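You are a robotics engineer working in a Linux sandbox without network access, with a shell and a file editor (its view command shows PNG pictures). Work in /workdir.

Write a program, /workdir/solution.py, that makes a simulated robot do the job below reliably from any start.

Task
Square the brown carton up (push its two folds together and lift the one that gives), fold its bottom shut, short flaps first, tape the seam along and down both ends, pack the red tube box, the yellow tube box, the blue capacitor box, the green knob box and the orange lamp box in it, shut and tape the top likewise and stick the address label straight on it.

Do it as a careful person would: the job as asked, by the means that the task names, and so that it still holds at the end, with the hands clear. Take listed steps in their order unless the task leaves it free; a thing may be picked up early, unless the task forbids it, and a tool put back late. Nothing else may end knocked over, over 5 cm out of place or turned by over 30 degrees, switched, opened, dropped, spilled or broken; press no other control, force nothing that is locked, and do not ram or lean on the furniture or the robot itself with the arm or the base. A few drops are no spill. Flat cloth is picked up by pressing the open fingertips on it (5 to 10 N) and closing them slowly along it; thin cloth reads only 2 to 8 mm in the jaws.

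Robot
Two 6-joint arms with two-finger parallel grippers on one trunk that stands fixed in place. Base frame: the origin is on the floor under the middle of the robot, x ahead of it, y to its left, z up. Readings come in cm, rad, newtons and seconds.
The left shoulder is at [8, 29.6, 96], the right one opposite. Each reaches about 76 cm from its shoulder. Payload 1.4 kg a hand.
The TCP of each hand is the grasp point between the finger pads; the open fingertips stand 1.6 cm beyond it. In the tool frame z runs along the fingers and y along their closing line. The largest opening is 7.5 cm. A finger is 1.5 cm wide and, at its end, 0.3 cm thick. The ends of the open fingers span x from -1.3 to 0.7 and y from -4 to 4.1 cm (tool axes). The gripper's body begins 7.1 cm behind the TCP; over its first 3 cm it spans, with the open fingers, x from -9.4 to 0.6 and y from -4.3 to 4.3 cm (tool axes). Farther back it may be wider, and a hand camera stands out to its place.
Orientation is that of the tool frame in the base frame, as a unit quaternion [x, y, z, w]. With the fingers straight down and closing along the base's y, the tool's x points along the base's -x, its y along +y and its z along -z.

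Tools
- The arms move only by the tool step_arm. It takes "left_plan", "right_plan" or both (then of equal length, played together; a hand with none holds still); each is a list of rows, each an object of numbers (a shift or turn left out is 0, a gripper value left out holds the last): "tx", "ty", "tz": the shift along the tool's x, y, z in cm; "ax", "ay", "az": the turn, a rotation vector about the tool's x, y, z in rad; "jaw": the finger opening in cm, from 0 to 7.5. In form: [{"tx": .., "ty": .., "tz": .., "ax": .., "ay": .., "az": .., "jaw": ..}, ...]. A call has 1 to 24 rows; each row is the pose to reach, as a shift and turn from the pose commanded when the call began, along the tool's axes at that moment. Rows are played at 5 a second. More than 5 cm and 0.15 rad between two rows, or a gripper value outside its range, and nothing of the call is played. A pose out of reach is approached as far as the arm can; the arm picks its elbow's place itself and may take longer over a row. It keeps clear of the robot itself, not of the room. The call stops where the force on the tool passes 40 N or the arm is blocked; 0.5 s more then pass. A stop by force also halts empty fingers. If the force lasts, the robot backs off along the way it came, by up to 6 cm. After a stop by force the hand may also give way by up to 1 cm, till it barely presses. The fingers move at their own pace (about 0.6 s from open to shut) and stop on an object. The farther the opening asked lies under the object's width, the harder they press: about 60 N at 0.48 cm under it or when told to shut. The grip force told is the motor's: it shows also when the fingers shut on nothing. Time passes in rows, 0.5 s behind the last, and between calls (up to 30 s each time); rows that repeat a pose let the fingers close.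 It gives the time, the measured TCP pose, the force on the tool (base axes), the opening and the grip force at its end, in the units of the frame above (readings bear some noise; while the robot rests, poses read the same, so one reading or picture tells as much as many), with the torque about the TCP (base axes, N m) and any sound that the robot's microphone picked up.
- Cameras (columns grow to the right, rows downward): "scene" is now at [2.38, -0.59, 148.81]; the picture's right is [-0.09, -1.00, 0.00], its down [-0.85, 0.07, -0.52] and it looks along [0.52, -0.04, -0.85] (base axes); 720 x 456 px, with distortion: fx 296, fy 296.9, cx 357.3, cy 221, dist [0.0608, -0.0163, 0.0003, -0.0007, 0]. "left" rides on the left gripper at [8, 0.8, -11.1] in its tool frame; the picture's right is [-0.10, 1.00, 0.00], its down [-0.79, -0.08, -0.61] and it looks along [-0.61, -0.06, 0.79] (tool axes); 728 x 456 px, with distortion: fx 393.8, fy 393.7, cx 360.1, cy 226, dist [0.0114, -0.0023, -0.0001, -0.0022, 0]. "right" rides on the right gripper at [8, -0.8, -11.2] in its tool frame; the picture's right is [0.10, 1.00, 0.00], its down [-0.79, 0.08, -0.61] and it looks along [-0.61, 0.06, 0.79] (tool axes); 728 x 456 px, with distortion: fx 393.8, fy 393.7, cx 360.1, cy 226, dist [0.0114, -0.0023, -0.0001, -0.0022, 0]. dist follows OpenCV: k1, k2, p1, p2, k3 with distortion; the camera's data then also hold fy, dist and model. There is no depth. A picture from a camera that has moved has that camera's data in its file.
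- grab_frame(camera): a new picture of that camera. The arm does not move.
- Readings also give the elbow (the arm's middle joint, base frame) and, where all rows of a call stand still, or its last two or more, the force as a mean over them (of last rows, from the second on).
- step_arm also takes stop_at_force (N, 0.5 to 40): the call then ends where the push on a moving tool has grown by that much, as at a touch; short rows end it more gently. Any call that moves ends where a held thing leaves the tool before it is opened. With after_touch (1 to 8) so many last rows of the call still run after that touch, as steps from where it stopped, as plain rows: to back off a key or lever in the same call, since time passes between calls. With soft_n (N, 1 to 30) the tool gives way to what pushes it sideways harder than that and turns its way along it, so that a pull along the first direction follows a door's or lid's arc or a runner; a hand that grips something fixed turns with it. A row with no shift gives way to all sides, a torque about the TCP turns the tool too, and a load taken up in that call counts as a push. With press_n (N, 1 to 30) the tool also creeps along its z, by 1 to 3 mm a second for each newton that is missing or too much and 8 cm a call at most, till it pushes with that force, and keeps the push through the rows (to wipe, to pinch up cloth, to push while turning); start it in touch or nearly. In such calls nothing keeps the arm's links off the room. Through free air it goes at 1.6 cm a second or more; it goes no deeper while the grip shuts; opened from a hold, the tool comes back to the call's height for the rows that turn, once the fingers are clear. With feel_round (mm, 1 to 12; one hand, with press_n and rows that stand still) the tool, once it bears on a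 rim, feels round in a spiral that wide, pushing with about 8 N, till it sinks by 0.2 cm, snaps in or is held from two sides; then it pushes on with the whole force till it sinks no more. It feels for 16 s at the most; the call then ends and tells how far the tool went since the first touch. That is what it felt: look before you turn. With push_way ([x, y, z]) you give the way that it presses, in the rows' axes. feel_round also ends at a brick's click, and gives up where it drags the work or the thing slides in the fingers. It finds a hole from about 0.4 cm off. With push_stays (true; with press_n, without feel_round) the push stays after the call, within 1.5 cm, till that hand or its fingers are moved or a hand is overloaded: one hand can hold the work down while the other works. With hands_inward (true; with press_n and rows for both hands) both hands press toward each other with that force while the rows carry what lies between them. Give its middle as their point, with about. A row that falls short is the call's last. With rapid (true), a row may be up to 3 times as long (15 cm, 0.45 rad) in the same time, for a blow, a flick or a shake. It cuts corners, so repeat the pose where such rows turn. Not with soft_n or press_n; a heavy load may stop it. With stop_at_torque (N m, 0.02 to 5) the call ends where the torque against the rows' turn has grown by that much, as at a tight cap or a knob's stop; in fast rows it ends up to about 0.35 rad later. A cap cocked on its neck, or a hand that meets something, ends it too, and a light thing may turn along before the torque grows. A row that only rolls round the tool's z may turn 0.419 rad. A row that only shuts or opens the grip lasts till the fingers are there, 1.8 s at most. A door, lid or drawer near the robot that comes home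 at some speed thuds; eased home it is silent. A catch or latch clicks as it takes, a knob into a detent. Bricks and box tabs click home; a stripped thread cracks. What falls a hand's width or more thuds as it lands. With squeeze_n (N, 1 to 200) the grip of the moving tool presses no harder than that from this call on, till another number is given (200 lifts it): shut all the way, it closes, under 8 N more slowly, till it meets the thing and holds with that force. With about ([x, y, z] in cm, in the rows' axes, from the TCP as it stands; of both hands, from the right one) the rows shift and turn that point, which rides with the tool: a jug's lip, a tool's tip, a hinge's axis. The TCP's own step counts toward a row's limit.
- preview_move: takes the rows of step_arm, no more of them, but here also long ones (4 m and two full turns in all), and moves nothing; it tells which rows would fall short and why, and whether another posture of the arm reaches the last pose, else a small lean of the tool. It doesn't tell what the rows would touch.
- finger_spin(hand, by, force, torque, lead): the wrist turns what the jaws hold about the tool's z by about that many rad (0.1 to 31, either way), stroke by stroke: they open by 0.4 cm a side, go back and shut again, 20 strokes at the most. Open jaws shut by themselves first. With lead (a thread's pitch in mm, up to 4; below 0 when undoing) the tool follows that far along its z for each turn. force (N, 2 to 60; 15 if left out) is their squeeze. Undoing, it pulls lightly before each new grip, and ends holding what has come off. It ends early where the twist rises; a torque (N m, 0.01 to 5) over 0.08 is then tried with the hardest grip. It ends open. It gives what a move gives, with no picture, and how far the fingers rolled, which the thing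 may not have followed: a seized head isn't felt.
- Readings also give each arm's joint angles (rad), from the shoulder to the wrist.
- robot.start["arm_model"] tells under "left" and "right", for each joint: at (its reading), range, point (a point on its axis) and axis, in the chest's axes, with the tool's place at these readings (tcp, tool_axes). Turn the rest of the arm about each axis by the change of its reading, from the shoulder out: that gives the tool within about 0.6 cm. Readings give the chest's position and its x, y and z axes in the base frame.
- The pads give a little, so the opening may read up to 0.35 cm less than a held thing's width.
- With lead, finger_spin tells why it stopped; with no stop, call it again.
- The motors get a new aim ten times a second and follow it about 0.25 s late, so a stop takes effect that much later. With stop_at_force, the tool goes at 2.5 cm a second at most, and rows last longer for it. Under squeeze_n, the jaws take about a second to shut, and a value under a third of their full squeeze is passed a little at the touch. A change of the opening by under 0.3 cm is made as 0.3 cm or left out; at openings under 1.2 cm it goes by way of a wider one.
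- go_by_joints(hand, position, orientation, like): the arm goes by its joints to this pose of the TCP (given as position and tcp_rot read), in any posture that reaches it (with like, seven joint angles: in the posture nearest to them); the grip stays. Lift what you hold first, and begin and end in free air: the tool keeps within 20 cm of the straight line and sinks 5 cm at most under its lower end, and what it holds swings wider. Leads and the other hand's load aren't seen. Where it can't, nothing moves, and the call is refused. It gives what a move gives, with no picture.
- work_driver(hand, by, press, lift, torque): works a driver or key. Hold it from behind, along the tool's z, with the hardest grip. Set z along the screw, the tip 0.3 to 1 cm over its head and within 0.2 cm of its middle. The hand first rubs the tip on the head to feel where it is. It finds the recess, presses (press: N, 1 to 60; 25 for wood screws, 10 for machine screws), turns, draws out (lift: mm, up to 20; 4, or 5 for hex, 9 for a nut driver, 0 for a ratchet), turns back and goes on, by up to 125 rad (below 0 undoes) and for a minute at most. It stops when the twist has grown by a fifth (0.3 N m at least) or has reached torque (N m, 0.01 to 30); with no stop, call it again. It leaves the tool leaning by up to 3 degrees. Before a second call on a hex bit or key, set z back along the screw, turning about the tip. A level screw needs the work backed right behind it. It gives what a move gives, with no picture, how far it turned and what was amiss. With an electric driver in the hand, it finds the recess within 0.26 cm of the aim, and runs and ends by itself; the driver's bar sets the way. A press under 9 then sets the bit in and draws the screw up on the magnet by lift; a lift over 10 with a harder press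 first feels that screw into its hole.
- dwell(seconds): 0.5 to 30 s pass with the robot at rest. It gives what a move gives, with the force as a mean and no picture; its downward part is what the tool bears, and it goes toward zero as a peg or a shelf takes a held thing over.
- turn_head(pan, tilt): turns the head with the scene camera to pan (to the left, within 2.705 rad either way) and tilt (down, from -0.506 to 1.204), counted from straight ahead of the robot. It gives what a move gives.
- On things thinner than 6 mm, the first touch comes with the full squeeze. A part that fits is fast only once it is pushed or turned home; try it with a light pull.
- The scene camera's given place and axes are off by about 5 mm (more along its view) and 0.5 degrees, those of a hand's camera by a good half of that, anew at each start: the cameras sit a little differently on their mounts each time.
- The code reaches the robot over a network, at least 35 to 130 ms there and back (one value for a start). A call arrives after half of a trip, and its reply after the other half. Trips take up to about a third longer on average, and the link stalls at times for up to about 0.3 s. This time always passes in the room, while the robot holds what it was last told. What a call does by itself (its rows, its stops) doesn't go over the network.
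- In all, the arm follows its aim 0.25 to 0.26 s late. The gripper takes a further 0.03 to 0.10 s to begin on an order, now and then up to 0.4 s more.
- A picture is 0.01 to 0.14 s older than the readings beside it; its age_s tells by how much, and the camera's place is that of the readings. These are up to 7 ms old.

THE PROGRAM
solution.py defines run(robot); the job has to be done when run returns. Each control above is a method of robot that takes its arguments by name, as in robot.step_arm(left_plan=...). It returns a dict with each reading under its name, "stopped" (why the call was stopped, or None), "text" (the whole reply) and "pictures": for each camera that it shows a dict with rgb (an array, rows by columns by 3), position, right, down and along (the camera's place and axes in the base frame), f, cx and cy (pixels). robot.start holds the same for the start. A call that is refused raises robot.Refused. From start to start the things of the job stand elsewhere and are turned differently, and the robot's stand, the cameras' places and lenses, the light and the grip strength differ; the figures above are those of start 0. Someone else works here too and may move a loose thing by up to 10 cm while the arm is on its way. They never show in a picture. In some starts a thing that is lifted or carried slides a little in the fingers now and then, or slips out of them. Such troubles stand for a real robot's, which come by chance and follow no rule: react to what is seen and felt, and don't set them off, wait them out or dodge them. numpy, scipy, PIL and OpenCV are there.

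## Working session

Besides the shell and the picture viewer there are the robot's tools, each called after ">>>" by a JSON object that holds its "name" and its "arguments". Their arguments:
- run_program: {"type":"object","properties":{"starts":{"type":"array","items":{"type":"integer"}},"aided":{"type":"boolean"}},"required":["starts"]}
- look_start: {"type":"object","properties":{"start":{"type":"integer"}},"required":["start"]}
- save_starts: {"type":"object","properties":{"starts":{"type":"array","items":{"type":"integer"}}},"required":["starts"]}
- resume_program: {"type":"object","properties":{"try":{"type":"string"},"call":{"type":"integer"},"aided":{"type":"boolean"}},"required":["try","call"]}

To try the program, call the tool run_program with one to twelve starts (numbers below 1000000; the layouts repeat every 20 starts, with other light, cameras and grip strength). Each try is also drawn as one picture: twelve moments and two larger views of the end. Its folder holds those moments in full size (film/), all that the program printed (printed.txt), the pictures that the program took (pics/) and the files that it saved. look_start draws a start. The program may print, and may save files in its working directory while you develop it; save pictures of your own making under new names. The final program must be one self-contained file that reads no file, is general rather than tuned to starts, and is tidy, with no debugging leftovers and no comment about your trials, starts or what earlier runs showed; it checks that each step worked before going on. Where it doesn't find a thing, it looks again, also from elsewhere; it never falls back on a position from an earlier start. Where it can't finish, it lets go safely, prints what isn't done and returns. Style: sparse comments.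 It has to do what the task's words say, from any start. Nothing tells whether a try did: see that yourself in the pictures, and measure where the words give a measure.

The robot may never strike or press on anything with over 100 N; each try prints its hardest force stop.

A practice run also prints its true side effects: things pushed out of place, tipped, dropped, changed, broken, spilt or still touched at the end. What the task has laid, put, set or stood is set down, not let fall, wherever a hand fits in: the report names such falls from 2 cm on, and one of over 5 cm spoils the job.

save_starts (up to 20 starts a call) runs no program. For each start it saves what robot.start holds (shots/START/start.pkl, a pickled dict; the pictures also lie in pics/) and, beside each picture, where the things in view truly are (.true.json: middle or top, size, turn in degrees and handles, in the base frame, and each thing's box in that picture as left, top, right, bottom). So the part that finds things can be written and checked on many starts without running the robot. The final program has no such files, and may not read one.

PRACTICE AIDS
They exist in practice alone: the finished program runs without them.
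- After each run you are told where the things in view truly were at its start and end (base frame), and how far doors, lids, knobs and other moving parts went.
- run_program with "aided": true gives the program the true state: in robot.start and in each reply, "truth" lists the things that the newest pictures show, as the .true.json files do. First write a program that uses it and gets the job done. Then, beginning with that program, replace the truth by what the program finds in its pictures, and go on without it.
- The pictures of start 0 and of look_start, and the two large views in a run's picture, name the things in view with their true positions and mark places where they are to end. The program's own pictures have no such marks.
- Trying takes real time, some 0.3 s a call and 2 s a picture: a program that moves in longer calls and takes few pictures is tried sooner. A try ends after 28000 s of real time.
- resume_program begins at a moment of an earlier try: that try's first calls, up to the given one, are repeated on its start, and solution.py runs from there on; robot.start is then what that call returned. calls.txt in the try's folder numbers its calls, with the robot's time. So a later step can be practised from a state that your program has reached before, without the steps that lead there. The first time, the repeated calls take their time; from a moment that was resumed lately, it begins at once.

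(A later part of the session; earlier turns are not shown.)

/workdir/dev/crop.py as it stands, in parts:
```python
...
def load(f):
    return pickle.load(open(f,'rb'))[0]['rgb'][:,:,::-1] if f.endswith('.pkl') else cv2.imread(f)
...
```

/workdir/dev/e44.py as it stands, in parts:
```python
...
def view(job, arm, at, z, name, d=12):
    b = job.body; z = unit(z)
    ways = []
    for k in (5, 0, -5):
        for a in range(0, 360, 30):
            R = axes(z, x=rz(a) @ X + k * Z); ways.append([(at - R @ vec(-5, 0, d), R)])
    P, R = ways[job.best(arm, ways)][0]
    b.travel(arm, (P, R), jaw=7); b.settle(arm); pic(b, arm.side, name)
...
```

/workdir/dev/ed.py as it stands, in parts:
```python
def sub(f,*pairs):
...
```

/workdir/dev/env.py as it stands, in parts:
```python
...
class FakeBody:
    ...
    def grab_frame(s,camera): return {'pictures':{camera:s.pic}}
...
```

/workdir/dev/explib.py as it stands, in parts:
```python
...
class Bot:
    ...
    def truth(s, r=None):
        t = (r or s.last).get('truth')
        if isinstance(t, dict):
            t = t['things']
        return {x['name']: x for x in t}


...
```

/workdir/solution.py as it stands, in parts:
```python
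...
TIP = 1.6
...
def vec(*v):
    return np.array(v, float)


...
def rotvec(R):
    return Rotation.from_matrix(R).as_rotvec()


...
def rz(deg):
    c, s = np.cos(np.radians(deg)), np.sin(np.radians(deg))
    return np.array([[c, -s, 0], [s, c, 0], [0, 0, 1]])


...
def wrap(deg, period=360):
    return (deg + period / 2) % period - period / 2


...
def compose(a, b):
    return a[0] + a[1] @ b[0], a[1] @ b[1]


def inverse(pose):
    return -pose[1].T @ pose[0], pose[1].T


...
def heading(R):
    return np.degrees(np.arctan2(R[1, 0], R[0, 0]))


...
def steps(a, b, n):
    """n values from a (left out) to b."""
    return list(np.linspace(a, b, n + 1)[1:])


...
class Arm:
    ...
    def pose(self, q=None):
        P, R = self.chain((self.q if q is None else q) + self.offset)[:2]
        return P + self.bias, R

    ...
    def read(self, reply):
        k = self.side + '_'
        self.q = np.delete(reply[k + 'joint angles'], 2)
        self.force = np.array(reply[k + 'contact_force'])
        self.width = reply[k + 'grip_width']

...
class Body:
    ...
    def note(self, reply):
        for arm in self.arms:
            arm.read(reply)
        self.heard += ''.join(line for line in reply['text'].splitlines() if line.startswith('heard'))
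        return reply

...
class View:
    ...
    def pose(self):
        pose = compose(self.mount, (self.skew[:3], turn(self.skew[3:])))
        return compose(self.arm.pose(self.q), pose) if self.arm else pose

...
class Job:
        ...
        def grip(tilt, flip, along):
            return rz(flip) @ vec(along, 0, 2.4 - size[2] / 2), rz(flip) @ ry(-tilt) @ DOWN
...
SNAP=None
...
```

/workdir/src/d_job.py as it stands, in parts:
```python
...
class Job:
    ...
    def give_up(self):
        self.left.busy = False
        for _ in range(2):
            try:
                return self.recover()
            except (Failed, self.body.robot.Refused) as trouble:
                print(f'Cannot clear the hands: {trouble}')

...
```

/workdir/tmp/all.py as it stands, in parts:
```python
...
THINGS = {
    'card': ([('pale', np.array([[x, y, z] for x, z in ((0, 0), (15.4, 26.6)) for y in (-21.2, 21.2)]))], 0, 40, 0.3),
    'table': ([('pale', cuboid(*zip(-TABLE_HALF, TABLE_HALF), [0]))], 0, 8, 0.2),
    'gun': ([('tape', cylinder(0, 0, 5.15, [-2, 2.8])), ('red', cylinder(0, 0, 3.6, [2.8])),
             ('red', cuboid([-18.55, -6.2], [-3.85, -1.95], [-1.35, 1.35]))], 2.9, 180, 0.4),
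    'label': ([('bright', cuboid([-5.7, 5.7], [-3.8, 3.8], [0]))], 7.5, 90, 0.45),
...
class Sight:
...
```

```bash
cd /workdir; cat dev/ed.py dev/dry2.py dev/env.py dev/devlib.py dev/mk.sh dev/lg.sh
```

```text
def sub(f,*pairs):
    f='/workdir/src/'+{'a':'a_geom','b':'b_arm','c':'c_sight','d':'d_job','e':'e_run'}[f]+'.py'; s=open(f).read()
    for p in pairs:
        if len(p)==3:
            a=s.index(p[0]); b=s.index(p[1],a); s=s[:a]+p[2]+s[b:]
        else:
            assert s.count(p[0])==1,(s.count(p[0]),p[0]); s=s.replace(*p)
    open(f,'w').write(s)
"""offline dry run of the whole job on layouts: python3 dev/dry2.py 0 8 ..."""
import os,sys,traceback,pickle,time,glob
src=''.join(open(f).read() for f in sorted(glob.glob('/workdir/src/[a-e]_*.py')))
open('/workdir/tmp/all.py','w').write(src); exec(compile(src,'/workdir/tmp/all.py','exec'))
np.set_printoptions(precision=1,suppress=True,linewidth=170)
LAY=pickle.load(open('/workdir/tmp/lay0.pkl','rb'))
FIX={8:((54,-23,3),(-20,-5)),15:((59,-24,1),(-15,-5)),12:(None,(-5,-5)),1:((64,-13,-3),(-10,-5))}
NM={'red':'red tube box','yellow':'yellow tube box','blue':'blue capacitor box','green':'green knob box','orange':'orange lamp box'}
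def layout(s):
    card,sh,T=LAY[s]; c,h=FIX.get(s,(None,None))
    if c: card=vec(c[0],c[1],74),rz(c[2])
    if h: sh=vec(*h,0)
    P={'card':card,'table':(vec(63.2,-2.3,74)+sh,rz(0)),'gun':(vec(57,-41.6,76.9)+sh,rz(10)),'paper':(vec(74,38.8,74)+sh,rz(0))}
    for k,n in {**NM,'label':'address label','carton':'brown carton'}.items(): P[k]=np.array(T[n]['centre']),rz(T[n]['yaw']+90)
    return P
SKIP=('drive','track','glide','move','shift','travel','joints','<listcomp>','<dictcomp>','<genexpr>','<lambda>','press','jaws','fold','roll','attempt','rest')
def where():
    st=[x for x in traceback.extract_stack() if x.filename.endswith('all.py') and x.name not in SKIP]
    return '%s/%s:%d'%(st[-2].name if len(st)>1 else '',st[-1].name,st[-1].lineno)
class Mock:
    Refused=RuntimeError
    def __getattr__(s,k): return lambda **kw:s.start
def one(s,verbose):
    P=layout(s); worst={}; near={}; rows=[0]; ev=[]
    robot=Mock(); robot.start=pickle.load(open(f'/workdir/shots/{s}/start.pkl','rb')); body=Body(robot); body.note=lambda r:r
    def drive(aims,jaws=None,**o):
        b=body; rows[0]+=max(map(len,aims.values())); b.heard+='rip'; f=where()
        for a,w in (jaws or {}).items():
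            a.width=w
            if 'squeeze_n' in o: a.width=2.1 if 'take_gun' in f else BOXES[last[0]][1]-.1 if '/pick' in f else 0
        for a,qs in aims.items():
            if np.abs(qs[-1]-a.aim).max()<1e-9 and not jaws: continue
            room=b.room; o_=b.left if a is b.right else b.right
            loaded=a.load is not None and np.any(a.load[0]); off=qs[-1]-a.goal
            pts=[q-off*(k/len(qs) if loaded else 0) for k,q in enumerate(qs)][::2]+[a.goal] if not loaded else [a.goal]
            pts=TRUE.pop(a,pts)
            for name in [k for k in room if k not in('carton','far','low') and not (k==last[0] and f.split('/')[1][:5] in('reach','pick:','take_','strok','stick'))]+['arm']:
                b.room={name:room[name]} if name!='arm' else {'far':(np.ones(3)*999,np.eye(3),np.ones(3))}
                if name!='arm': o_.balls=lambda q:(np.full((1,3),999.),np.ones(1))
                c=b.gauge(a); o_.__dict__.pop('balls',None)
                d=c(a.goal) if name=='arm' and len(aims)>1 else min(map(c,pts))
                if d<(0.5 if name!='table' else -3 if len(a.held) else -0.6):
                    k=(f,a.side[0],name); near[k]=min(d,near.get(k,9))
            b.room=room
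        for a in aims: a.q=a.goal.copy(); a.aim=aims[a][-1]
    TRUE={}
    def track(frames,*a,**k):
        for arm in frames[0]: TRUE[arm]=[arm.solve(*fr[arm][0])[0] for fr in frames[::2]+frames[-1:]]
        Body.track(body,frames,*a,**k); TRUE.clear()
    body.drive=drive; body.track=track; body.wait=body.settle=lambda *a,**k:None
    for arm in body.arms:
        def joints(P,R,arm=arm):
            q,room=arm.solve(P,R)
            if room<0.04:
                k=(arm.side[0],where()); j=np.argmin(np.minimum(q-LIMITS[:,0],LIMITS[:,1]-q))+1
                if k not in worst or room<worst[k][0]: worst[k]=(room,j,P.round())
            return Arm.joints(arm,P,R)
        arm.joints=joints
    sight=Sight(body); last=[None]
    class V:
        def fit(s,shape,pose,*a): return pose,1
    def spot(name,views,reach=None): sight.poses.setdefault(name,P[name]); last[0]=name; return True
    sight.shoot=lambda arm=None:V(); sight.calibrate=lambda:[]; sight.spot=spot; sight.measure=lambda n,v,r:(sight.poses[n],1)
    sight.flat_carton=lambda v:Carton('flat',*P['carton'][0][:2],heading(P['carton'][1])); sight.carton=lambda v,g,*a:(g,1); sight.gun_grip=lambda a,g:(g,1)
    job=Job(body,sight); t0=time.time()
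    for n in ('put_aside','draw_out','lay_gun'):
        def w(*a,n=n):
            r=getattr(Job,n)(job,*a); k='gun' if n=='lay_gun' else a[0] if n=='put_aside' else a[1]; e='%s%s(%.0f,%.0f,%.0f)'%('DRAW ' if n=='draw_out' else '',k,*job.poses[k][0][:2],heading(job.poses[k][1]))
            if e not in ev: ev.append(e)
        setattr(job,n,w)
    job.attempt=lambda f,*a,**k:f(*a); err=''
    try:
        for what,step in job.steps():
            step()
            if what.startswith('square'): ev.append('sq %.1f'%job.carton.x)
    except Exception as e: err=' | '.join('%s:%d'%(x.name,x.lineno) for x in traceback.extract_tb(e.__traceback__)[1:])+' '+repr(e)
    print('==',s,'bench',np.array(job.bench),' '.join(ev),'rows',rows[0],'%.0fs'%(time.time()-t0),err and 'ERR '+err)
    lim=0.5 if verbose else 0
    o=['IK %s %s %.0f q%d'%(*k,np.degrees(v[0]),v[1]) for k,v in worst.items() if verbose or v[0]<-0.03]+['%s %s %s %.1f'%(k[0],k[1],k[2],v) for k,v in near.items() if v<lim]
    if o: print('    '+'; '.join(o))
    return job
if __name__=='__main__':
    for s in sys.argv[1:]:
        if s!='-v': one(int(s),'-v' in sys.argv)
import glob,pickle,sys
for f in sorted(glob.glob('/workdir/src/[abc]_*.py')): exec(open(f).read())
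np.set_printoptions(precision=2, suppress=True, linewidth=170)
L,R=Arm('left'),Arm('right')
def lastrun(): return sorted(glob.glob('/workdir/runs/*'))[-1]
def ld(n,d=None): return pickle.load(open(f'{d or lastrun()}/{n}.pkl','rb'))
def things(tr): return {t['name']:t for t in (tr['things'] if isinstance(tr,dict) else tr)}
def truecam(d,side):
    p,tr,arms=d
    if side=='scene': return np.array(p['position']),np.column_stack([p['right'],p['down'],p['along']])
    A=L if side=='left' else R
    q,off,w=arms[side]; A.offset,A.bias=off if len(off)==2 else (OFF10[side],BIAS10[side])
    P,Q=A.pose(q); P0,Q0=A.chain(q)[:2]
    C=np.column_stack([p['right'],p['down'],p['along']]); c=np.array(p['position'])
    return P+Q@Q0.T@(c-P0), Q@Q0.T@C
def projd(d,side,pts):
    c,C=truecam(d,side); p=d[0]
    K=np.array([[p['f'],0,p['cx']],[0,p['fy'],p['cy']],[0,0,1]])
    return cv2.projectPoints((np.atleast_2d(pts)-c)@C,np.zeros(3),np.zeros(3),K,np.array(p['dist'],float))[0][:,0]
def poly(im,d,side,pts,col=(0,255,0),closed=True):
    pts=np.array(pts,float); 
    if closed: pts=np.vstack([pts,pts[:1]])
    pts=np.vstack([np.linspace(a,b,8) for a,b in zip(pts,pts[1:])])
    c,C=truecam(d,side); v=(pts-c)@C; ok=(v[:,2]>1)&(np.abs(v[:,0]/v[:,2])<1.6)&(np.abs(v[:,1]/v[:,2])<1.2)
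    if ok.sum()>1: cv2.polylines(im,[np.int32(projd(d,side,pts[ok])*16)],False,col,1,cv2.LINE_AA,4)
def bgr(d): return np.ascontiguousarray(d[0]['rgb'][:,:,::-1])
OFF10 = {'left': np.radians([0.3, 0, -0.4, -2.4, 2.0, -0.7]), 'right': np.radians([0.25, 0, -0.2, 2.0, 0.7, 5.8])}
BIAS10 = {'left': vec(-1.3, -0.42, -0.1), 'right': vec(0.7, -0.32, -0.25)}
CAMS={'left':Camera('left',L),'right':Camera('right',R),'scene':Camera('scene')}
def mkview(d,side):
    c=CAMS[side]
    if c.arm: c.arm.q=d[2][side][0]
    return View(d[0],c)
def calviews(run):
    return [mkview(ld('s0',run),'scene')]+[mkview(ld('c%s%d'%(s[0],k),run),s) for s in ('left','right') for k in range(6)]
RUNS=['runs/059_start8']+['runs/060_start%d'%s for s in (10,7,15,19)]
def usecal(run):
    import os
    f='/workdir/tmp/cal_%s.pkl'%run.split('/')[-1]
    if not os.path.exists(f):
        V=calviews(run); pts=adjust(V,CAMS.values())
        for c in CAMS.values(): c.white=np.median([white_of(v.rgb) for v in V if v.camera is c],0)
        pickle.dump((pts,[(c.skew,c.white) for c in CAMS.values()],[(A.offset,A.bias) for A in (L,R)]),open(f,'wb'))
    pts,cs,As=pickle.load(open(f,'rb'))
    for c,x in zip(CAMS.values(),cs): c.skew,c.white=x
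    for A,x in zip((L,R),As): A.offset,A.bias=x
    return pts
def alltruth(run):
    T={}
    for f in sorted(glob.glob(run+'/*.pkl')):
        if 'snap' not in f: T.update(things(pickle.load(open(f,'rb'))[1]))
    return T
def draw(im,v,shape,pose,col=(0,255,0),k=1):
    for t,c in shape:
        p,n,_=v.outline(pose[0]+c@pose[1].T,160)
        for u in v.pixels(p): cv2.circle(im,tuple(np.int32((u+.5)*k-.5)),0 if k<2 else 1,col,-1)
def vortho(v,O,A,B,ra,rb,s=30,g=1):
    a=np.arange(ra[0],ra[1],1/s); b=np.arange(rb[1],rb[0],-1/s)
    uv=v.pixels(np.array(O)+a[None,:,None]*np.array(A)+b[:,None,None]*np.array(B)).astype(np.float32)
    im=cv2.remap(np.ascontiguousarray(v.rgb[:,:,::-1]),uv[...,0],uv[...,1],cv2.INTER_CUBIC); im=(255*(im/255.)**0.7).astype(np.uint8)
    for x in range(int(ra[0]),int(ra[1]),g):
        for y in range(int(rb[0]),int(rb[1])+1,g): cv2.circle(im,(int((x-ra[0])*s),int((rb[1]-y)*s)),3 if x%(5*g)==0 and y%(5*g)==0 else 1,(0,0,255) if x==y==0 else (255,255,0),-1)
    return im

class FakeBody:
    arms=(L,R); left=L; right=R
    def __init__(s): s.robot=s
    def note(s,r): return r
    def grab_frame(s,camera): return {'pictures':{camera:s.pic}}
SIGHT=Sight(FakeBody()); SIGHT.cameras={None:CAMS['scene'],L:CAMS['left'],R:CAMS['right']}
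def shot(d,side):
    SIGHT.body.pic=d[0]
    for A in (L,R): A.q=d[2][A.side][0]; A.width=d[2][A.side][2]
    return SIGHT.shoot({'scene':None,'left':L,'right':R}[side])


# ---- dev helpers
import pickle, builtins, base64, traceback
np.set_printoptions(precision=2, suppress=True, linewidth=170)
_log = open('log.txt', 'w')
def log(*a):
    builtins.print(*a, file=_log, flush=True)
class Spy:
    def __init__(s, robot, n=0):
        s.r, s.n, s.start, s.Refused = robot, n, robot.start, robot.Refused
        s.truth = {}; s.seen = {}; s.last = robot.start; s.eat(robot.start)
    def eat(s, r):
        t = r.get('truth')
        if t:
            t = t['things'] if isinstance(t, dict) else t
            s.seen = {x['name']: x for x in t}; s.truth.update(s.seen)
    def __getattr__(s, k):
        if k.startswith('__'): raise AttributeError(k)
        def f(**kw):
            r = getattr(s.r, k)(**kw); s.n += 1; s.eat(r); s.last = r
            if r.get('stopped'): log('#%d STOP' % s.n, k, r['stopped'], '|', r['text'][:600].replace('\n', ' '))
            h = [l for l in r.get('text', '').split('\n') if 'heard' in l]
            if h: log('#%d' % s.n, *h)
            return r
        return f
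def show(b, *arms, tag=''):
    for a in arms:
        P, R = a.pose(); P1, R1 = a.target
        log('#%d' % b.robot.n, tag, a.side[0].upper(), 'tip', a.tip.round(1), 'err', (a.tip - P1 - TIP * R1[:, 2]).round(1), np.degrees(rotvec(R @ R1.T)).round(0), 'f', a.force.round(0), 'w %.2f' % a.width)
_np = [0]
def pic(b, cam, name=None):
    r = b.robot.grab_frame(camera=cam); p = r['pictures'][cam]; _np[0] += 1
    pickle.dump((p, r.get('truth'), {a.side: (a.q, (a.offset, a.bias), a.width) for a in b.arms}), open((name or 'p%03d_%s' % (b.robot.n, cam)) + '.pkl', 'wb'))
    return p
def angles(b, tag=''):
    t = b.robot.seen; c = t.get('brown carton')
    log('  ', tag, 'CARTON', c and (c['centre'], c['yaw'], c['tilt']), ' '.join('%s=%.0f' % (''.join(w[0] for w in n.split()[2:]), x['now']) for n, x in sorted(t.items()) if 'now' in x))
def cstate(b, tag='', name=None, cam='scene'):
    pic(b, cam, name); angles(b, tag)
OFF10 = {'left': np.radians([0.3, 0, -0.4, -2.4, 2.0, -0.7]), 'right': np.radians([0.25, 0, -0.2, 2.0, 0.7, 5.8])}
BIAS10 = {'left': vec(-1.3, -0.42, -0.1), 'right': vec(0.7, -0.32, -0.25)}
NAMES = {'gun': 'red tape gun', 'label': 'address label', 'red': 'red tube box', 'yellow': 'yellow tube box', 'blue': 'blue capacitor box', 'green': 'green knob box', 'orange': 'orange lamp box'}
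class TruthSight:
    def __init__(s, body): s.body = body
    def carton(s, g):
        b = s.body; pic(b, 'scene'); t = b.robot.seen; c = t.get('brown carton'); i = t.get('brown carton inside')
        angles(b)
        if not c: log('carton not seen'); return g
        if not i:
            n = rz(c['yaw'] + 90) @ X; p = np.array(c['centre']); i = {'top': p + 8.6 * n * np.sign(n @ (g.middle - p))}
        yaw = g.yaw + wrap(c['yaw'] + 90 - g.yaw, 180); p = np.array(i['top']) if i else None
        if g.stance == 'lying':
            w = [t[k]['centre'] for k in ('brown carton left wall', 'brown carton right wall') if k in t]; a = t.get('brown carton left wall', t.get('brown carton back wall'))
            yaw = g.yaw + wrap(np.degrees(np.arctan2(a['axis'][1], a['axis'][0])) - g.yaw, 180); p = np.array(c['centre'])
        log('   look', g.stance, p.round(1), yaw, 'expected', np.round([g.x, g.y, g.yaw], 1))
        return Carton(g.stance, p[0], p[1], yaw)
    def thing(s, name, arm=None):
        b = s.body; pic(b, arm.side if arm else 'scene'); t = b.robot.truth[NAMES[name]]
        log('   ', name, t['centre'], t['yaw'], t['tilt'], NAMES[name] in b.robot.seen)
        return np.array(t['centre']), rz(t['yaw'] + (0 if name == 'gun' else 90))
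    def gun_grip(s, grip):
        b = s.body; pic(b, 'right'); g = b.robot.seen['red tape gun']; P, Q = b.right.pose()
        c, h = Q.T @ (g['centre'] - P), Q.T @ (np.array(g['handles'][0]) - P)
        x = unit((c - h) * [1, 0, 1]); y = grip[1].T[:, 1]; new = inverse((c, np.column_stack([x, y, np.cross(x, y)])))
        log('    grip', new[0], np.degrees(np.arctan2(x[2], abs(x[0]))).round(1), 'w', b.right.width); return new
def snap(job, name):
    b = job.body; spy = b.robot; b.robot = None
    def plain(o): return {k: v for k, v in o.__dict__.items() if not isinstance(v, (Arm, Body, TruthSight)) and k not in ('arms', 'sight', 'body')}
    j = plain(job); j['carton'] = job.carton and job.carton.__dict__
    pickle.dump((spy.n, spy.truth, [plain(o) for o in (b, *b.arms, job.sight)], j), open('snap_%s.pkl' % name, 'wb')); b.robot = spy
    log('SNAP', name, 'call', spy.n)
def begin(robot, sight=None):
    b = Body.__new__(Body); b.robot = Spy(robot)
    if robot.start: Body.__init__(b, b.robot)
    else: b.left, b.right = b.arms = Arm('left'), Arm('right')
    job = Job(b, (sight or TruthSight)(b))
    if SNAP:
        d = pickle.loads(base64.b64decode(SNAP)); spy = b.robot; spy.n = d[0]
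        if len(d) == 3:
            for a in b.arms: a.__dict__.update(d[1][a.side])
            spy.truth = {**d[2]['truth'], **spy.truth}; job.extra = d[2]
        else:
            spy.truth = {**d[1], **spy.truth}
            for o, st in zip((b, *b.arms, job.sight), d[2]): o.__dict__.update(st)
            b.robot = spy; job.__dict__.update(d[3]); c = d[3]['carton']
            job.carton = c and Carton(c['stance'], c['x'], c['y'], c['yaw'])
            if c: job.carton.__dict__.update(c)
    return job, b, b.left, b.right
def room10(b):
    b.room.update(feeder=block(72, 21, 0, 8, 5, 8), roll=block(80, 40, 0, 7, 7, 26))
    b.room.update(card=(vec(83, -18, 87), ry(31), vec(1, 21, 15)), wall=(vec(50, 59, 100), np.eye(3), vec(80, 10, 60)))
#!/bin/bash
# mk.sh exp.py [snapfile]
cd /workdir; { cat src/[a-d]_*.py dev/devlib.py; if [ -n "$2" ]; then echo "SNAP='$(base64 -w0 $2)'"; else echo SNAP=None; fi; cat dev/$1; } > solution.py; python3 -m py_compile solution.py
[ -n "$2" ] && python3 dev/dry.py
#!/bin/bash
cd /workdir; cat $(ls -d runs/* | tail -1)/log.txt | sed -e 's/ [br]w=[^ ]*//g' -e "s/'box': \[[^]]*\]//" -e "s/'size': \[[^]]*\], //" -e "s/'name': //" -e "s/'foot_top_z': \[[^]]*\], //" | cut -c1-200
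```

```bash
cd /workdir; cat > dev/live.py <<'EOF'


# ---- dev harness
import pickle, builtins, base64, traceback, io, time, sys
np.set_printoptions(precision=1, suppress=True, linewidth=170)
_log = open('log.txt', 'w')
def log(*a):
    builtins.print(*a, file=_log, flush=True)
def print(*a):
    log('#%d PRINT' % SPY.n, *a); builtins.print(*a)
NAMES = {'gun': 'red tape gun', 'label': 'address label', 'red': 'red tube box', 'yellow': 'yellow tube box', 'blue': 'blue capacitor box', 'green': 'green knob box', 'orange': 'orange lamp box', 'carton': 'brown carton'}
SKIP = ('drive', 'track', 'glide', 'move', 'shift', 'travel', '<listcomp>', '<dictcomp>', '<genexpr>', '<lambda>', 'press', 'jaws', 'f', 'w', 'attempt', 'where', 'run', 'settle', 'wait')
def where():
    st = [x for x in traceback.extract_stack() if x.name in globals().get('KNOWN', ()) and x.name not in SKIP]
    return '/'.join(x.name for x in st[-3:]) + ':%d' % st[-1].lineno if st else ''
KNOWN = set(dir(Job)) | set(dir(Body)) | set(dir(Sight))
_calls = open('where.txt', 'w')
class Spy:
    def __init__(s, robot, n=0):
        s.r, s.n, s.start, s.Refused = robot, n, robot.start, robot.Refused
        s.truth = {}; s.seen = {}; s.last = robot.start; s.eat(robot.start); s.body = None; s.heard = ''
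    def eat(s, r):
        t = r.get('truth')
        if t:
            t = t['things'] if isinstance(t, dict) else t
            s.seen = {x['name']: x for x in t}; s.truth.update(s.seen)
    def __getattr__(s, k):
        if k.startswith('__'): raise AttributeError(k)
        def f(**kw):
            r = getattr(s.r, k)(**kw); s.n += 1; s.eat(r); s.last = r; w = where()
            if r.get('stopped'): log('#%d STOP' % s.n, w, r['stopped'], '|', np.array(r['left_contact_force']), np.array(r['right_contact_force']))
            h = ' '.join(l for l in r.get('text', '').split('\n') if l.startswith('heard'))
            if h and not ('rip' in h and 'strip' in w and 'snap' not in h): log('#%d' % s.n, w, h[:100])
            b = s.body
            if b:
                o = ''
                for a in b.arms:
                    a.read(r); P1, R1 = a.target
                    o += ' %s %s e%s f%s w%.2f' % (a.side[0].upper(), a.tip, a.tip - P1 - TIP * R1[:, 2], a.force.round(), a.width)
                builtins.print(s.n, '%.0f' % r['time_s'], w, o, file=_calls, flush=True)
                if k == 'grab_frame':
                    p = r['pictures'][kw['camera']]
                    pickle.dump((p, r.get('truth'), {a.side: (a.q, (a.offset, a.bias), a.width) for a in b.arms}, state(False)), open('p%03d_%s.pkl' % (s.n, kw['camera']), 'wb'))
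            return r
        return f
class P_(pickle.Pickler):
    def persistent_id(s, o):
        if isinstance(o, Spy): return 'spy'
        if isinstance(o, type) and globals().get(o.__name__) is o and o.__module__ == Job.__module__: return o.__name__
class U_(pickle.Unpickler):
    def persistent_load(s, k): return SPY if k == 'spy' else globals()[k]
def state(_=None):
    f = io.BytesIO(); P_(f, 2).dump(JOB); return f.getvalue()
def angles():
    return ' '.join('%s=%.0f' % (''.join(w[0] for w in n.split()[2:]), x['now']) for n, x in sorted(SPY.seen.items()) if 'now' in x and 'carton' in n)
def true_carton(g):
    t = SPY.seen; c = t.get('brown carton'); i = t.get('brown carton inside')
    if not c: return ''
    yaw = g.yaw + wrap(c['yaw'] + 90 - g.yaw, 180); p = np.array(c['centre'])
    if g.stance == 'lying':
        a = t.get('brown carton left wall', t.get('brown carton back wall'))
        if a: yaw = g.yaw + wrap(np.degrees(np.arctan2(a['axis'][1], a['axis'][0])) - g.yaw, 180)
    elif g.stance != 'flat':
        n = rz(c['yaw'] + 90) @ X; p = np.array(i['top']) if i else p + 8.6 * n * np.sign(n @ (g.middle - p))
    return 'err %s z %.1f tilt %s' % (vec(g.x - p[0], g.y - p[1], g.yaw - yaw), p[2], c['tilt'])
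def wrap_method(cls, name, after=None, before=None):
    old = getattr(cls, name)
    def w(self, *a, **k):
        if before: before(self, *a)
        r = old(self, *a, **k)
        if after: after(self, r, *a)
        return r
    setattr(cls, name, w)
def on_carton(s, r, view, g, *a):
    c = r[0]; log('#%d   carton' % SPY.n, c.stance, c.flaps, vec(c.x, c.y, c.yaw), 'moved', vec(c.x - g.x, c.y - g.y, c.yaw - g.yaw), '%.2f' % r[1], true_carton(c), angles())
def on_measure(s, r, name, view, reach=None):
    t = SPY.seen.get(NAMES.get(name)) or SPY.truth.get(NAMES.get(name)); (P, R), sc = r; e = ''
    if t and name != 'carton':
        yaw = t['yaw'] + (0 if name == 'gun' else 90); T = np.array(t['centre']) + (rz(yaw) @ vec(3.8, 1.05, 0) if name == 'gun' else 0)
        e = np.r_[P - T, wrap(heading(R) - yaw, 360 if name == 'gun' else 180)]
    if view.arm or not reach and (sc < THINGS[name][3] + 0.1 or len(e) and np.abs(e[:3]).max() > 1):
        log('#%d   %s' % (SPY.n, name), view.camera.name, np.r_[P[:2], heading(R)], '%.2f' % sc, 'err', e, 'tilt', t and t.get('tilt'))
def on_grip(s, r, arm, grip):
    g, sc = r; t = SPY.seen.get('red tape gun'); e = ''
    if t:
        P, Q = compose(arm.pose(), inverse(g)); e = 'err %s %s' % (Q.T @ (P + Q @ vec(-3.8, -1.05, 0) - t['centre']), Q.T @ (np.array(t['handles'][0]) - P))
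    log('#%d   grip' % SPY.n, g[0], 'turn', np.degrees(rotvec(g[1] @ grip[1].T)), '%.2f' % sc, e, 'w %.2f' % arm.width)
wrap_method(Sight, 'carton', on_carton); wrap_method(Sight, 'measure', on_measure); wrap_method(Sight, 'gun_grip', on_grip)
def marker(name):
    def before(job, *a):
        log('#%d t=%.0f %s' % (SPY.n, SPY.last['time_s'], name), *[x if isinstance(x, str) else np.round(x, 1) for x in a if isinstance(x, (str, int, float))])
        if name in SNAPS: pickle.dump((SPY.n, SPY.truth, state()), open('snap_%03d_%s.pkl' % (SPY.n, name), 'wb'))
    wrap_method(Job, name, before=before)
SNAPS = 'park_gun square_up turn_bottom_up seal shut strip turn_round stand_upright pack pack_box return_gun stick_label'.split()
for _n in SNAPS + 'put_aside draw_out stroke slide spin tumble bend_short_flaps recover search'.split():
    if hasattr(Job, _n): marker(_n)
def pic(cam='scene'):
    JOB.body.note(SPY.grab_frame(camera=cam)); log('#%d pic' % SPY.n, cam, angles())
def run(robot):
    global SPY, JOB
    SPY = Spy(robot); t0 = time.time()
    if SNAP:
        SPY.n, truth, st = pickle.loads(base64.b64decode(SNAP)); SPY.truth = {**truth, **SPY.truth}; JOB = U_(io.BytesIO(st)).load()
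    else:
        body = Body(SPY); JOB = Job(body, Sight(body))
    SPY.body = JOB.body
    try:
        script(JOB)
        print('Done.')
    except (Failed, robot.Refused) as trouble:
        print('Stopped:', trouble); log(' | '.join('%s:%d' % (x.name, x.lineno) for x in traceback.extract_tb(trouble.__traceback__) if x.name not in SKIP))
        pic()
        if GIVE_UP: JOB.give_up()
    except Exception:
        log(traceback.format_exc()); builtins.print('EXC')
    log('END #%d t=%.0f real %.0f' % (SPY.n, SPY.last['time_s'], time.time() - t0))
GIVE_UP = False
def script(job, first=0, last=99):
    for what, step in job.steps()[first:last]: step()
whole = script
EOF
cat > dev/mk.sh <<'EOF'
#!/bin/bash
# mk.sh [-f] | [script-lines [snapfile]]
cd /workdir
if [ "$1" == "-f" ]; then cat src/[a-e]_*.py > solution.py
else { cat src/[a-d]_*.py dev/live.py; if [ -n "$2" ]; then echo "SNAP='$(base64 -w0 $2)'"; else echo SNAP=None; fi; if [ -n "$1" ]; then echo "def script(job):"; echo "    $1"; fi; } > solution.py; fi
python3 -m py_compile solution.py
EOF
cat > dev/lg.sh <<'EOF'
#!/bin/bash
cd /workdir; for d in $(ls -d runs/$(ls runs | tail -1 | cut -c1-3)_*); do echo "== $d"; sed -e 's/  */ /g' -e 's/\[ /[/g' -e 's/ \]/]/g' $d/log.txt | cut -c1-220; done
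EOF
cp -r src old/src_ctx6; dev/mk.sh; python3 dev/dry2.py 11 3
```

```text
== 11 bench [41.  0.] gun(54,-43,55) orange(37,-45,0) blue(45,48,90) red(55,46,90) sq 41.0 gun(57,-37,10) rows 6533 12s 
    /stick_label:1537 r arm -3.2; /stick_label:1538 r arm -3.2; /stick_label:1534 r arm -0.7; /stick_label:1539 l arm -3.2; /stick_label:1540 l arm -3.2; /stick_label:1540 r arm -3.2; stick_label/look:915 l arm -0.2
== 3 bench [41.  0.] gun(52,-42,65) orange(37,-45,0) red(33,46,90) sq 41.0 gun(57,-37,10) rows 6327 11s 
    /square_up:1025 r gun -0.9; /square_up:1026 r gun -0.9; /square_up:1028 r gun -0.7; /square_up:1030 r gun -0.3; stand_upright/tumble:1151 r gun -0.6; /stick_label:1537 r arm -3.2; /stick_label:1538 r arm -3.2; /stick_label:1534 r arm -0.7; /stick_label:1539 l arm -3.2; /stick_label:1540 l arm -3.2; /stick_label:1540 r arm -3.2; stick_label/look:915 l arm -0.2
```

>>> {"name": "run_program", "arguments": {"starts": [11], "aided": true}}

```text
start 11: the program crashed; ended at 15 s after 5 calls; force stops 0; side effects: none; picture: runs/061_start11/film.png
truly, at the start (base frame, cm): brown carton middle [44.1, 3.9, 74.2], turned -89.0 degrees; red tube box middle [44.9, 25.3, 76.0], turned -99.0 degrees; brown carton inside top [39.6, 3.8, 82.8], turned -89.0 degrees; yellow tube box middle [37.7, 38.9, 76.0], turned -160.0 degrees; blue capacitor box middle [48.9, 35.4, 75.5], turned -172.0 degrees; green knob box middle [60.5, 25.9, 75.6], turned -89.0 degrees; orange lamp box middle [44.5, -36.5, 75.5], turned 166.0 degrees; address label middle [69.2, 28.0, 81.5], turned -92.0 degrees; brown carton front bottom flap middle [34.7, 3.6, 74.2], turned to 0.0 degrees (shut 90.0, open 0.0); brown carton back bottom flap middle [35.1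, -13.3, 75.2], turned to 0.0 degrees (shut 90.0, open 0.0); brown carton left bottom flap middle [35.0, 7.2, 74.9], turned to 0.0 degrees (shut 90.0, open 0.0); brown carton left wall middle [44.0, 7.4, 74.9], turned to 2.0 degrees (shut 90.0, open 0.0); brown carton back wall middle [44.5, -13.1, 75.2], turned to 178.0 degrees (shut 90.0, open 0.0); brown carton left top flap middle [53.0, 7.6, 74.9], turned to 0.0 degrees (shut 90.0, open 0.0); brown carton front top flap middle [53.5, 4.1, 74.2], turned to 0.0 degrees (shut 90.0, open 0.0); brown carton back top flap middle [53.9, -12.9, 75.2], turned to 0.0 degrees (shut 90.0, open 0.0)
truly, at the end (base frame, cm): brown carton middle [44.1, 3.9, 74.2], turned -89.0 degrees; red tube box middle [44.9, 25.3, 76.0], turned -99.0 degrees; brown carton inside top [39.6, 3.8, 82.8], turned -89.0 degrees; yellow tube box middle [37.7, 38.9, 76.0], turned -160.0 degrees; blue capacitor box middle [48.9, 35.4, 75.5], turned -172.0 degrees; green knob box middle [60.5, 25.9, 75.6], turned -89.0 degrees; orange lamp box middle [44.5, -36.5, 75.5], turned 166.0 degrees; address label middle [69.2, 28.0, 81.5], turned -92.0 degrees; brown carton back bottom flap middle [35.1, -13.3, 75.2], turned to 0.0 degrees (shut 90.0, open 0.0); red tape gun middle [53.4, -38.3, 76.9], turned 10.0 degrees
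truly, parts that move: brown carton front bottom flap turns from 90 (shut) to 0 (open) degrees: 0 at the start, 0 to 0 on the way, 0 at the end; brown carton back bottom flap turns from 90 (shut) to 0 (open) degrees: 0 at the start, 0 to 0 on the way, 0 at the end; brown carton left bottom flap turns from 90 (shut) to 0 (open) degrees: 0 at the start, 0 to 0 on the way, 0 at the end; brown carton left wall turns from 90 (shut) to 0 (open) degrees: 2 at the start, 2 to 2 on the way, 2 at the end; brown carton back wall turns from 90 (shut) to 0 (open) degrees: 178 at the start, 178 to 178 on the way, 178 at the end; brown carton left top flap turns from 90 (shut) to 0 (open) degrees: 0 at the start, 0 to 0 on the way, 0 at the end; brown carton front top flap turns from 90 (shut) to 0 (open) degrees: 0 at the start, 0 to 0 on the way, 0 at the end; brown carton back top flap turns from 90 (shut) to 0 (open) degrees: 0 at the start, 0 to 0 on the way, 0 at the end
EXC
Traceback (most recent call last):
  File "solution.py", line 1672, in run
    log('END #%d t=%.0f real %.0f' % (SPY.n, SPY.last['time_s'], time.time() - t0))
                                             ~~~~~~~~^^^^^^^^^^
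KeyError: 'time_s'
```

```bash
cd /workdir; dev/lg.sh
```

```text
== runs/061_start11
Traceback (most recent call last):
 File "solution.py", line 1664, in run
 script(JOB)
 ~~~~~~^^^^^
 File "solution.py", line 1675, in script
 for what, step in job.steps()[first:last]: step()
 ~~~~^^
 File "solution.py", line 881, in survey
 views = self.sight.calibrate()
 File "solution.py", line 722, in calibrate
 views = list(self.sweep())
 File "solution.py", line 712, in sweep
 yield self.shoot()
 ~~~~~~~~~~^^
 File "solution.py", line 698, in shoot
 view = View(body.note(body.robot.grab_frame(camera=camera.name))['pictures'][camera.name], camera)
 ~~~~~~~~~~~~~~~~~~~~~^^^^^^^^^^^^^^^^^^^^
 File "solution.py", line 1594, in f
 a.read(r); P1, R1 = a.target
 ~~~~~~^^^
 File "solution.py", line 237, in read
 self.q = np.delete(reply[k + 'joint angles'], 2)
 ~~~~~^^^^^^^^^^^^^^^^^^^^
KeyError: 'left_joint angles'
```

```bash
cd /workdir
python3 - <<'EOF'
exec(open('dev/ed.py').read())
sub('c',("body.note(body.robot.grab_frame(camera=camera.name))['pictures']","body.robot.grab_frame(camera=camera.name)['pictures']"))
s=open('dev/live.py').read()
s=s.replace("s.eat(r); s.last = r; w = where()","s.eat(r); w = where(); r0 = r\n            if 'time_s' in r: s.last = r")
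s=s.replace("a.read(r); P1","a.read(s.last); P1").replace("'%.0f' % r['time_s']","'%.0f' % s.last['time_s']").replace("JOB.body.note(SPY.grab_frame(camera=cam))","SPY.grab_frame(camera=cam)")
open('dev/live.py','w').write(s)
EOF
dev/mk.sh; python3 -c "
import pickle; print(pickle.load(open('shots/0/start.pkl','rb')).keys())"
```

```text
dict_keys(['stopped', 'text', 'time_s', 'left_position', 'left_tcp_rot', 'left_contact_force', 'left_moment', 'left_grip_width', 'left_finger_force', 'left_joint angles', 'left_elbow', 'right_position', 'right_tcp_rot', 'right_contact_force', 'right_moment', 'right_grip_width', 'right_finger_force', 'right_joint angles', 'right_elbow', 'chest position', 'chest axes', 'head pan, tilt', 'pictures', 'arm_model'])
```

>>> {"name": "run_program", "arguments": {"starts": [11], "aided": true}}

```text
start 11: the program ran to its end; ended at 822 s after 316 calls; force stops 1, the hardest at 40 N; side effects: none; picture: runs/062_start11/film.png
truly, at the start (base frame, cm): brown carton middle [44.1, 3.9, 74.2], turned -89.0 degrees; red tube box middle [44.9, 25.3, 76.0], turned -99.0 degrees; brown carton inside top [39.6, 3.8, 82.8], turned -89.0 degrees; yellow tube box middle [37.7, 38.9, 76.0], turned -160.0 degrees; blue capacitor box middle [48.9, 35.4, 75.5], turned -172.0 degrees; green knob box middle [60.5, 25.9, 75.6], turned -89.0 degrees; orange lamp box middle [44.5, -36.5, 75.5], turned 166.0 degrees; address label middle [69.2, 28.0, 81.5], turned -92.0 degrees; brown carton front bottom flap middle [34.7, 3.6, 74.2], turned to 0.0 degrees (shut 90.0, open 0.0); brown carton back bottom flap middle [35.1, -13.3, 75.2], turned to 0.0 degrees (shut 90.0, open 0.0); brown carton left bottom flap middle [35.0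, 7.2, 74.9], turned to 0.0 degrees (shut 90.0, open 0.0); brown carton left wall middle [44.0, 7.4, 74.9], turned to 2.0 degrees (shut 90.0, open 0.0); brown carton back wall middle [44.5, -13.1, 75.2], turned to 178.0 degrees (shut 90.0, open 0.0); brown carton left top flap middle [53.0, 7.6, 74.9], turned to 0.0 degrees (shut 90.0, open 0.0); brown carton front top flap middle [53.5, 4.1, 74.2], turned to 0.0 degrees (shut 90.0, open 0.0); brown carton back top flap middle [53.9, -12.9, 75.2], turned to 0.0 degrees (shut 90.0, open 0.0)
truly, at the end (base frame, cm): brown carton middle [25.7, 7.7, 87.1], turned -85.0 degrees; red tube box middle [51.6, 38.0, 76.0], turned -92.0 degrees; yellow tube box middle [38.8, 44.7, 76.0], turned -160.0 degrees; blue capacitor box middle [44.9, 47.0, 75.5], turned 180.0 degrees; green knob box middle [60.5, 25.9, 75.6], turned -89.0 degrees; orange lamp box middle [38.6, -44.9, 75.5], turned 178.0 degrees; address label middle [69.2, 28.0, 81.5], turned -92.0 degrees; brown carton left bottom flap middle [33.3, 16.0, 92.1], turned to 88.9 degrees (shut 90.0, open 0.0); brown carton back bottom flap middle [41.9, 8.5, 97.0], turned to 10.3 degrees (shut 90.0, open 0.0); brown carton front bottom flap middle [28.9, 8.0, 94.9], turned to 53.1 degrees (shut 90.0, open 0.0); brown carton left wall middle [33.3, 20.3, 87.4], turned to 87.8 degrees (shut 90.0, open 0.0); brown carton right bottom flap middle [35.0, 0.3, 92.3], turned to 87.8 degrees (shut 90.0, open 0.0); brown carton right wall middle [35.4, -4.0, 87.4], turned to 87.8 degrees (shut 90.0, open 0.0); brown carton back wall middle [43.0, 8.6, 87.7], turned to 92.2 degrees (shut 90.0, open 0.0); brown carton left top flap middle [33.6, 20.0, 78.4], turned to 3.2 degrees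 (shut 90.0, open 0.0)
truly, parts that move: brown carton front bottom flap turns from 90 (shut) to 0 (open) degrees: 0 at the start, -0.3 to 90.3 on the way, 53.1 at the end; brown carton back bottom flap turns from 90 (shut) to 0 (open) degrees: 0 at the start, -4.7 to 74.9 on the way, 10.3 at the end; brown carton left bottom flap turns from 90 (shut) to 0 (open) degrees: 0 at the start, 0 to 119.8 on the way, 88.9 at the end; brown carton left wall turns from 90 (shut) to 0 (open) degrees: 2 at the start, 2 to 92.1 on the way, 87.8 at the end; brown carton back wall turns from 90 (shut) to 0 (open) degrees: 178 at the start, 45 to 178 on the way, 92.2 at the end; brown carton left top flap turns from 90 (shut) to 0 (open) degrees: 0 at the start, 0 to 15.6 on the way, 3.2 at the end; brown carton front top flap turns from 90 (shut) to 0 (open) degrees: 0 at the start, -2.8 to 3.8 on the way, 1.3 at the end; brown carton back top flap turns from 90 (shut) to 0 (open) degrees: 0 at the start, -0.7 to 1.6 on the way, -0.7 at the end
Trying again: stopped in row 5 (left hand): the force on the tool passed its limit at 40 N (the readings are from after the stop); the commanded pose is now the measured one
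Stopped: the tape did not take
```

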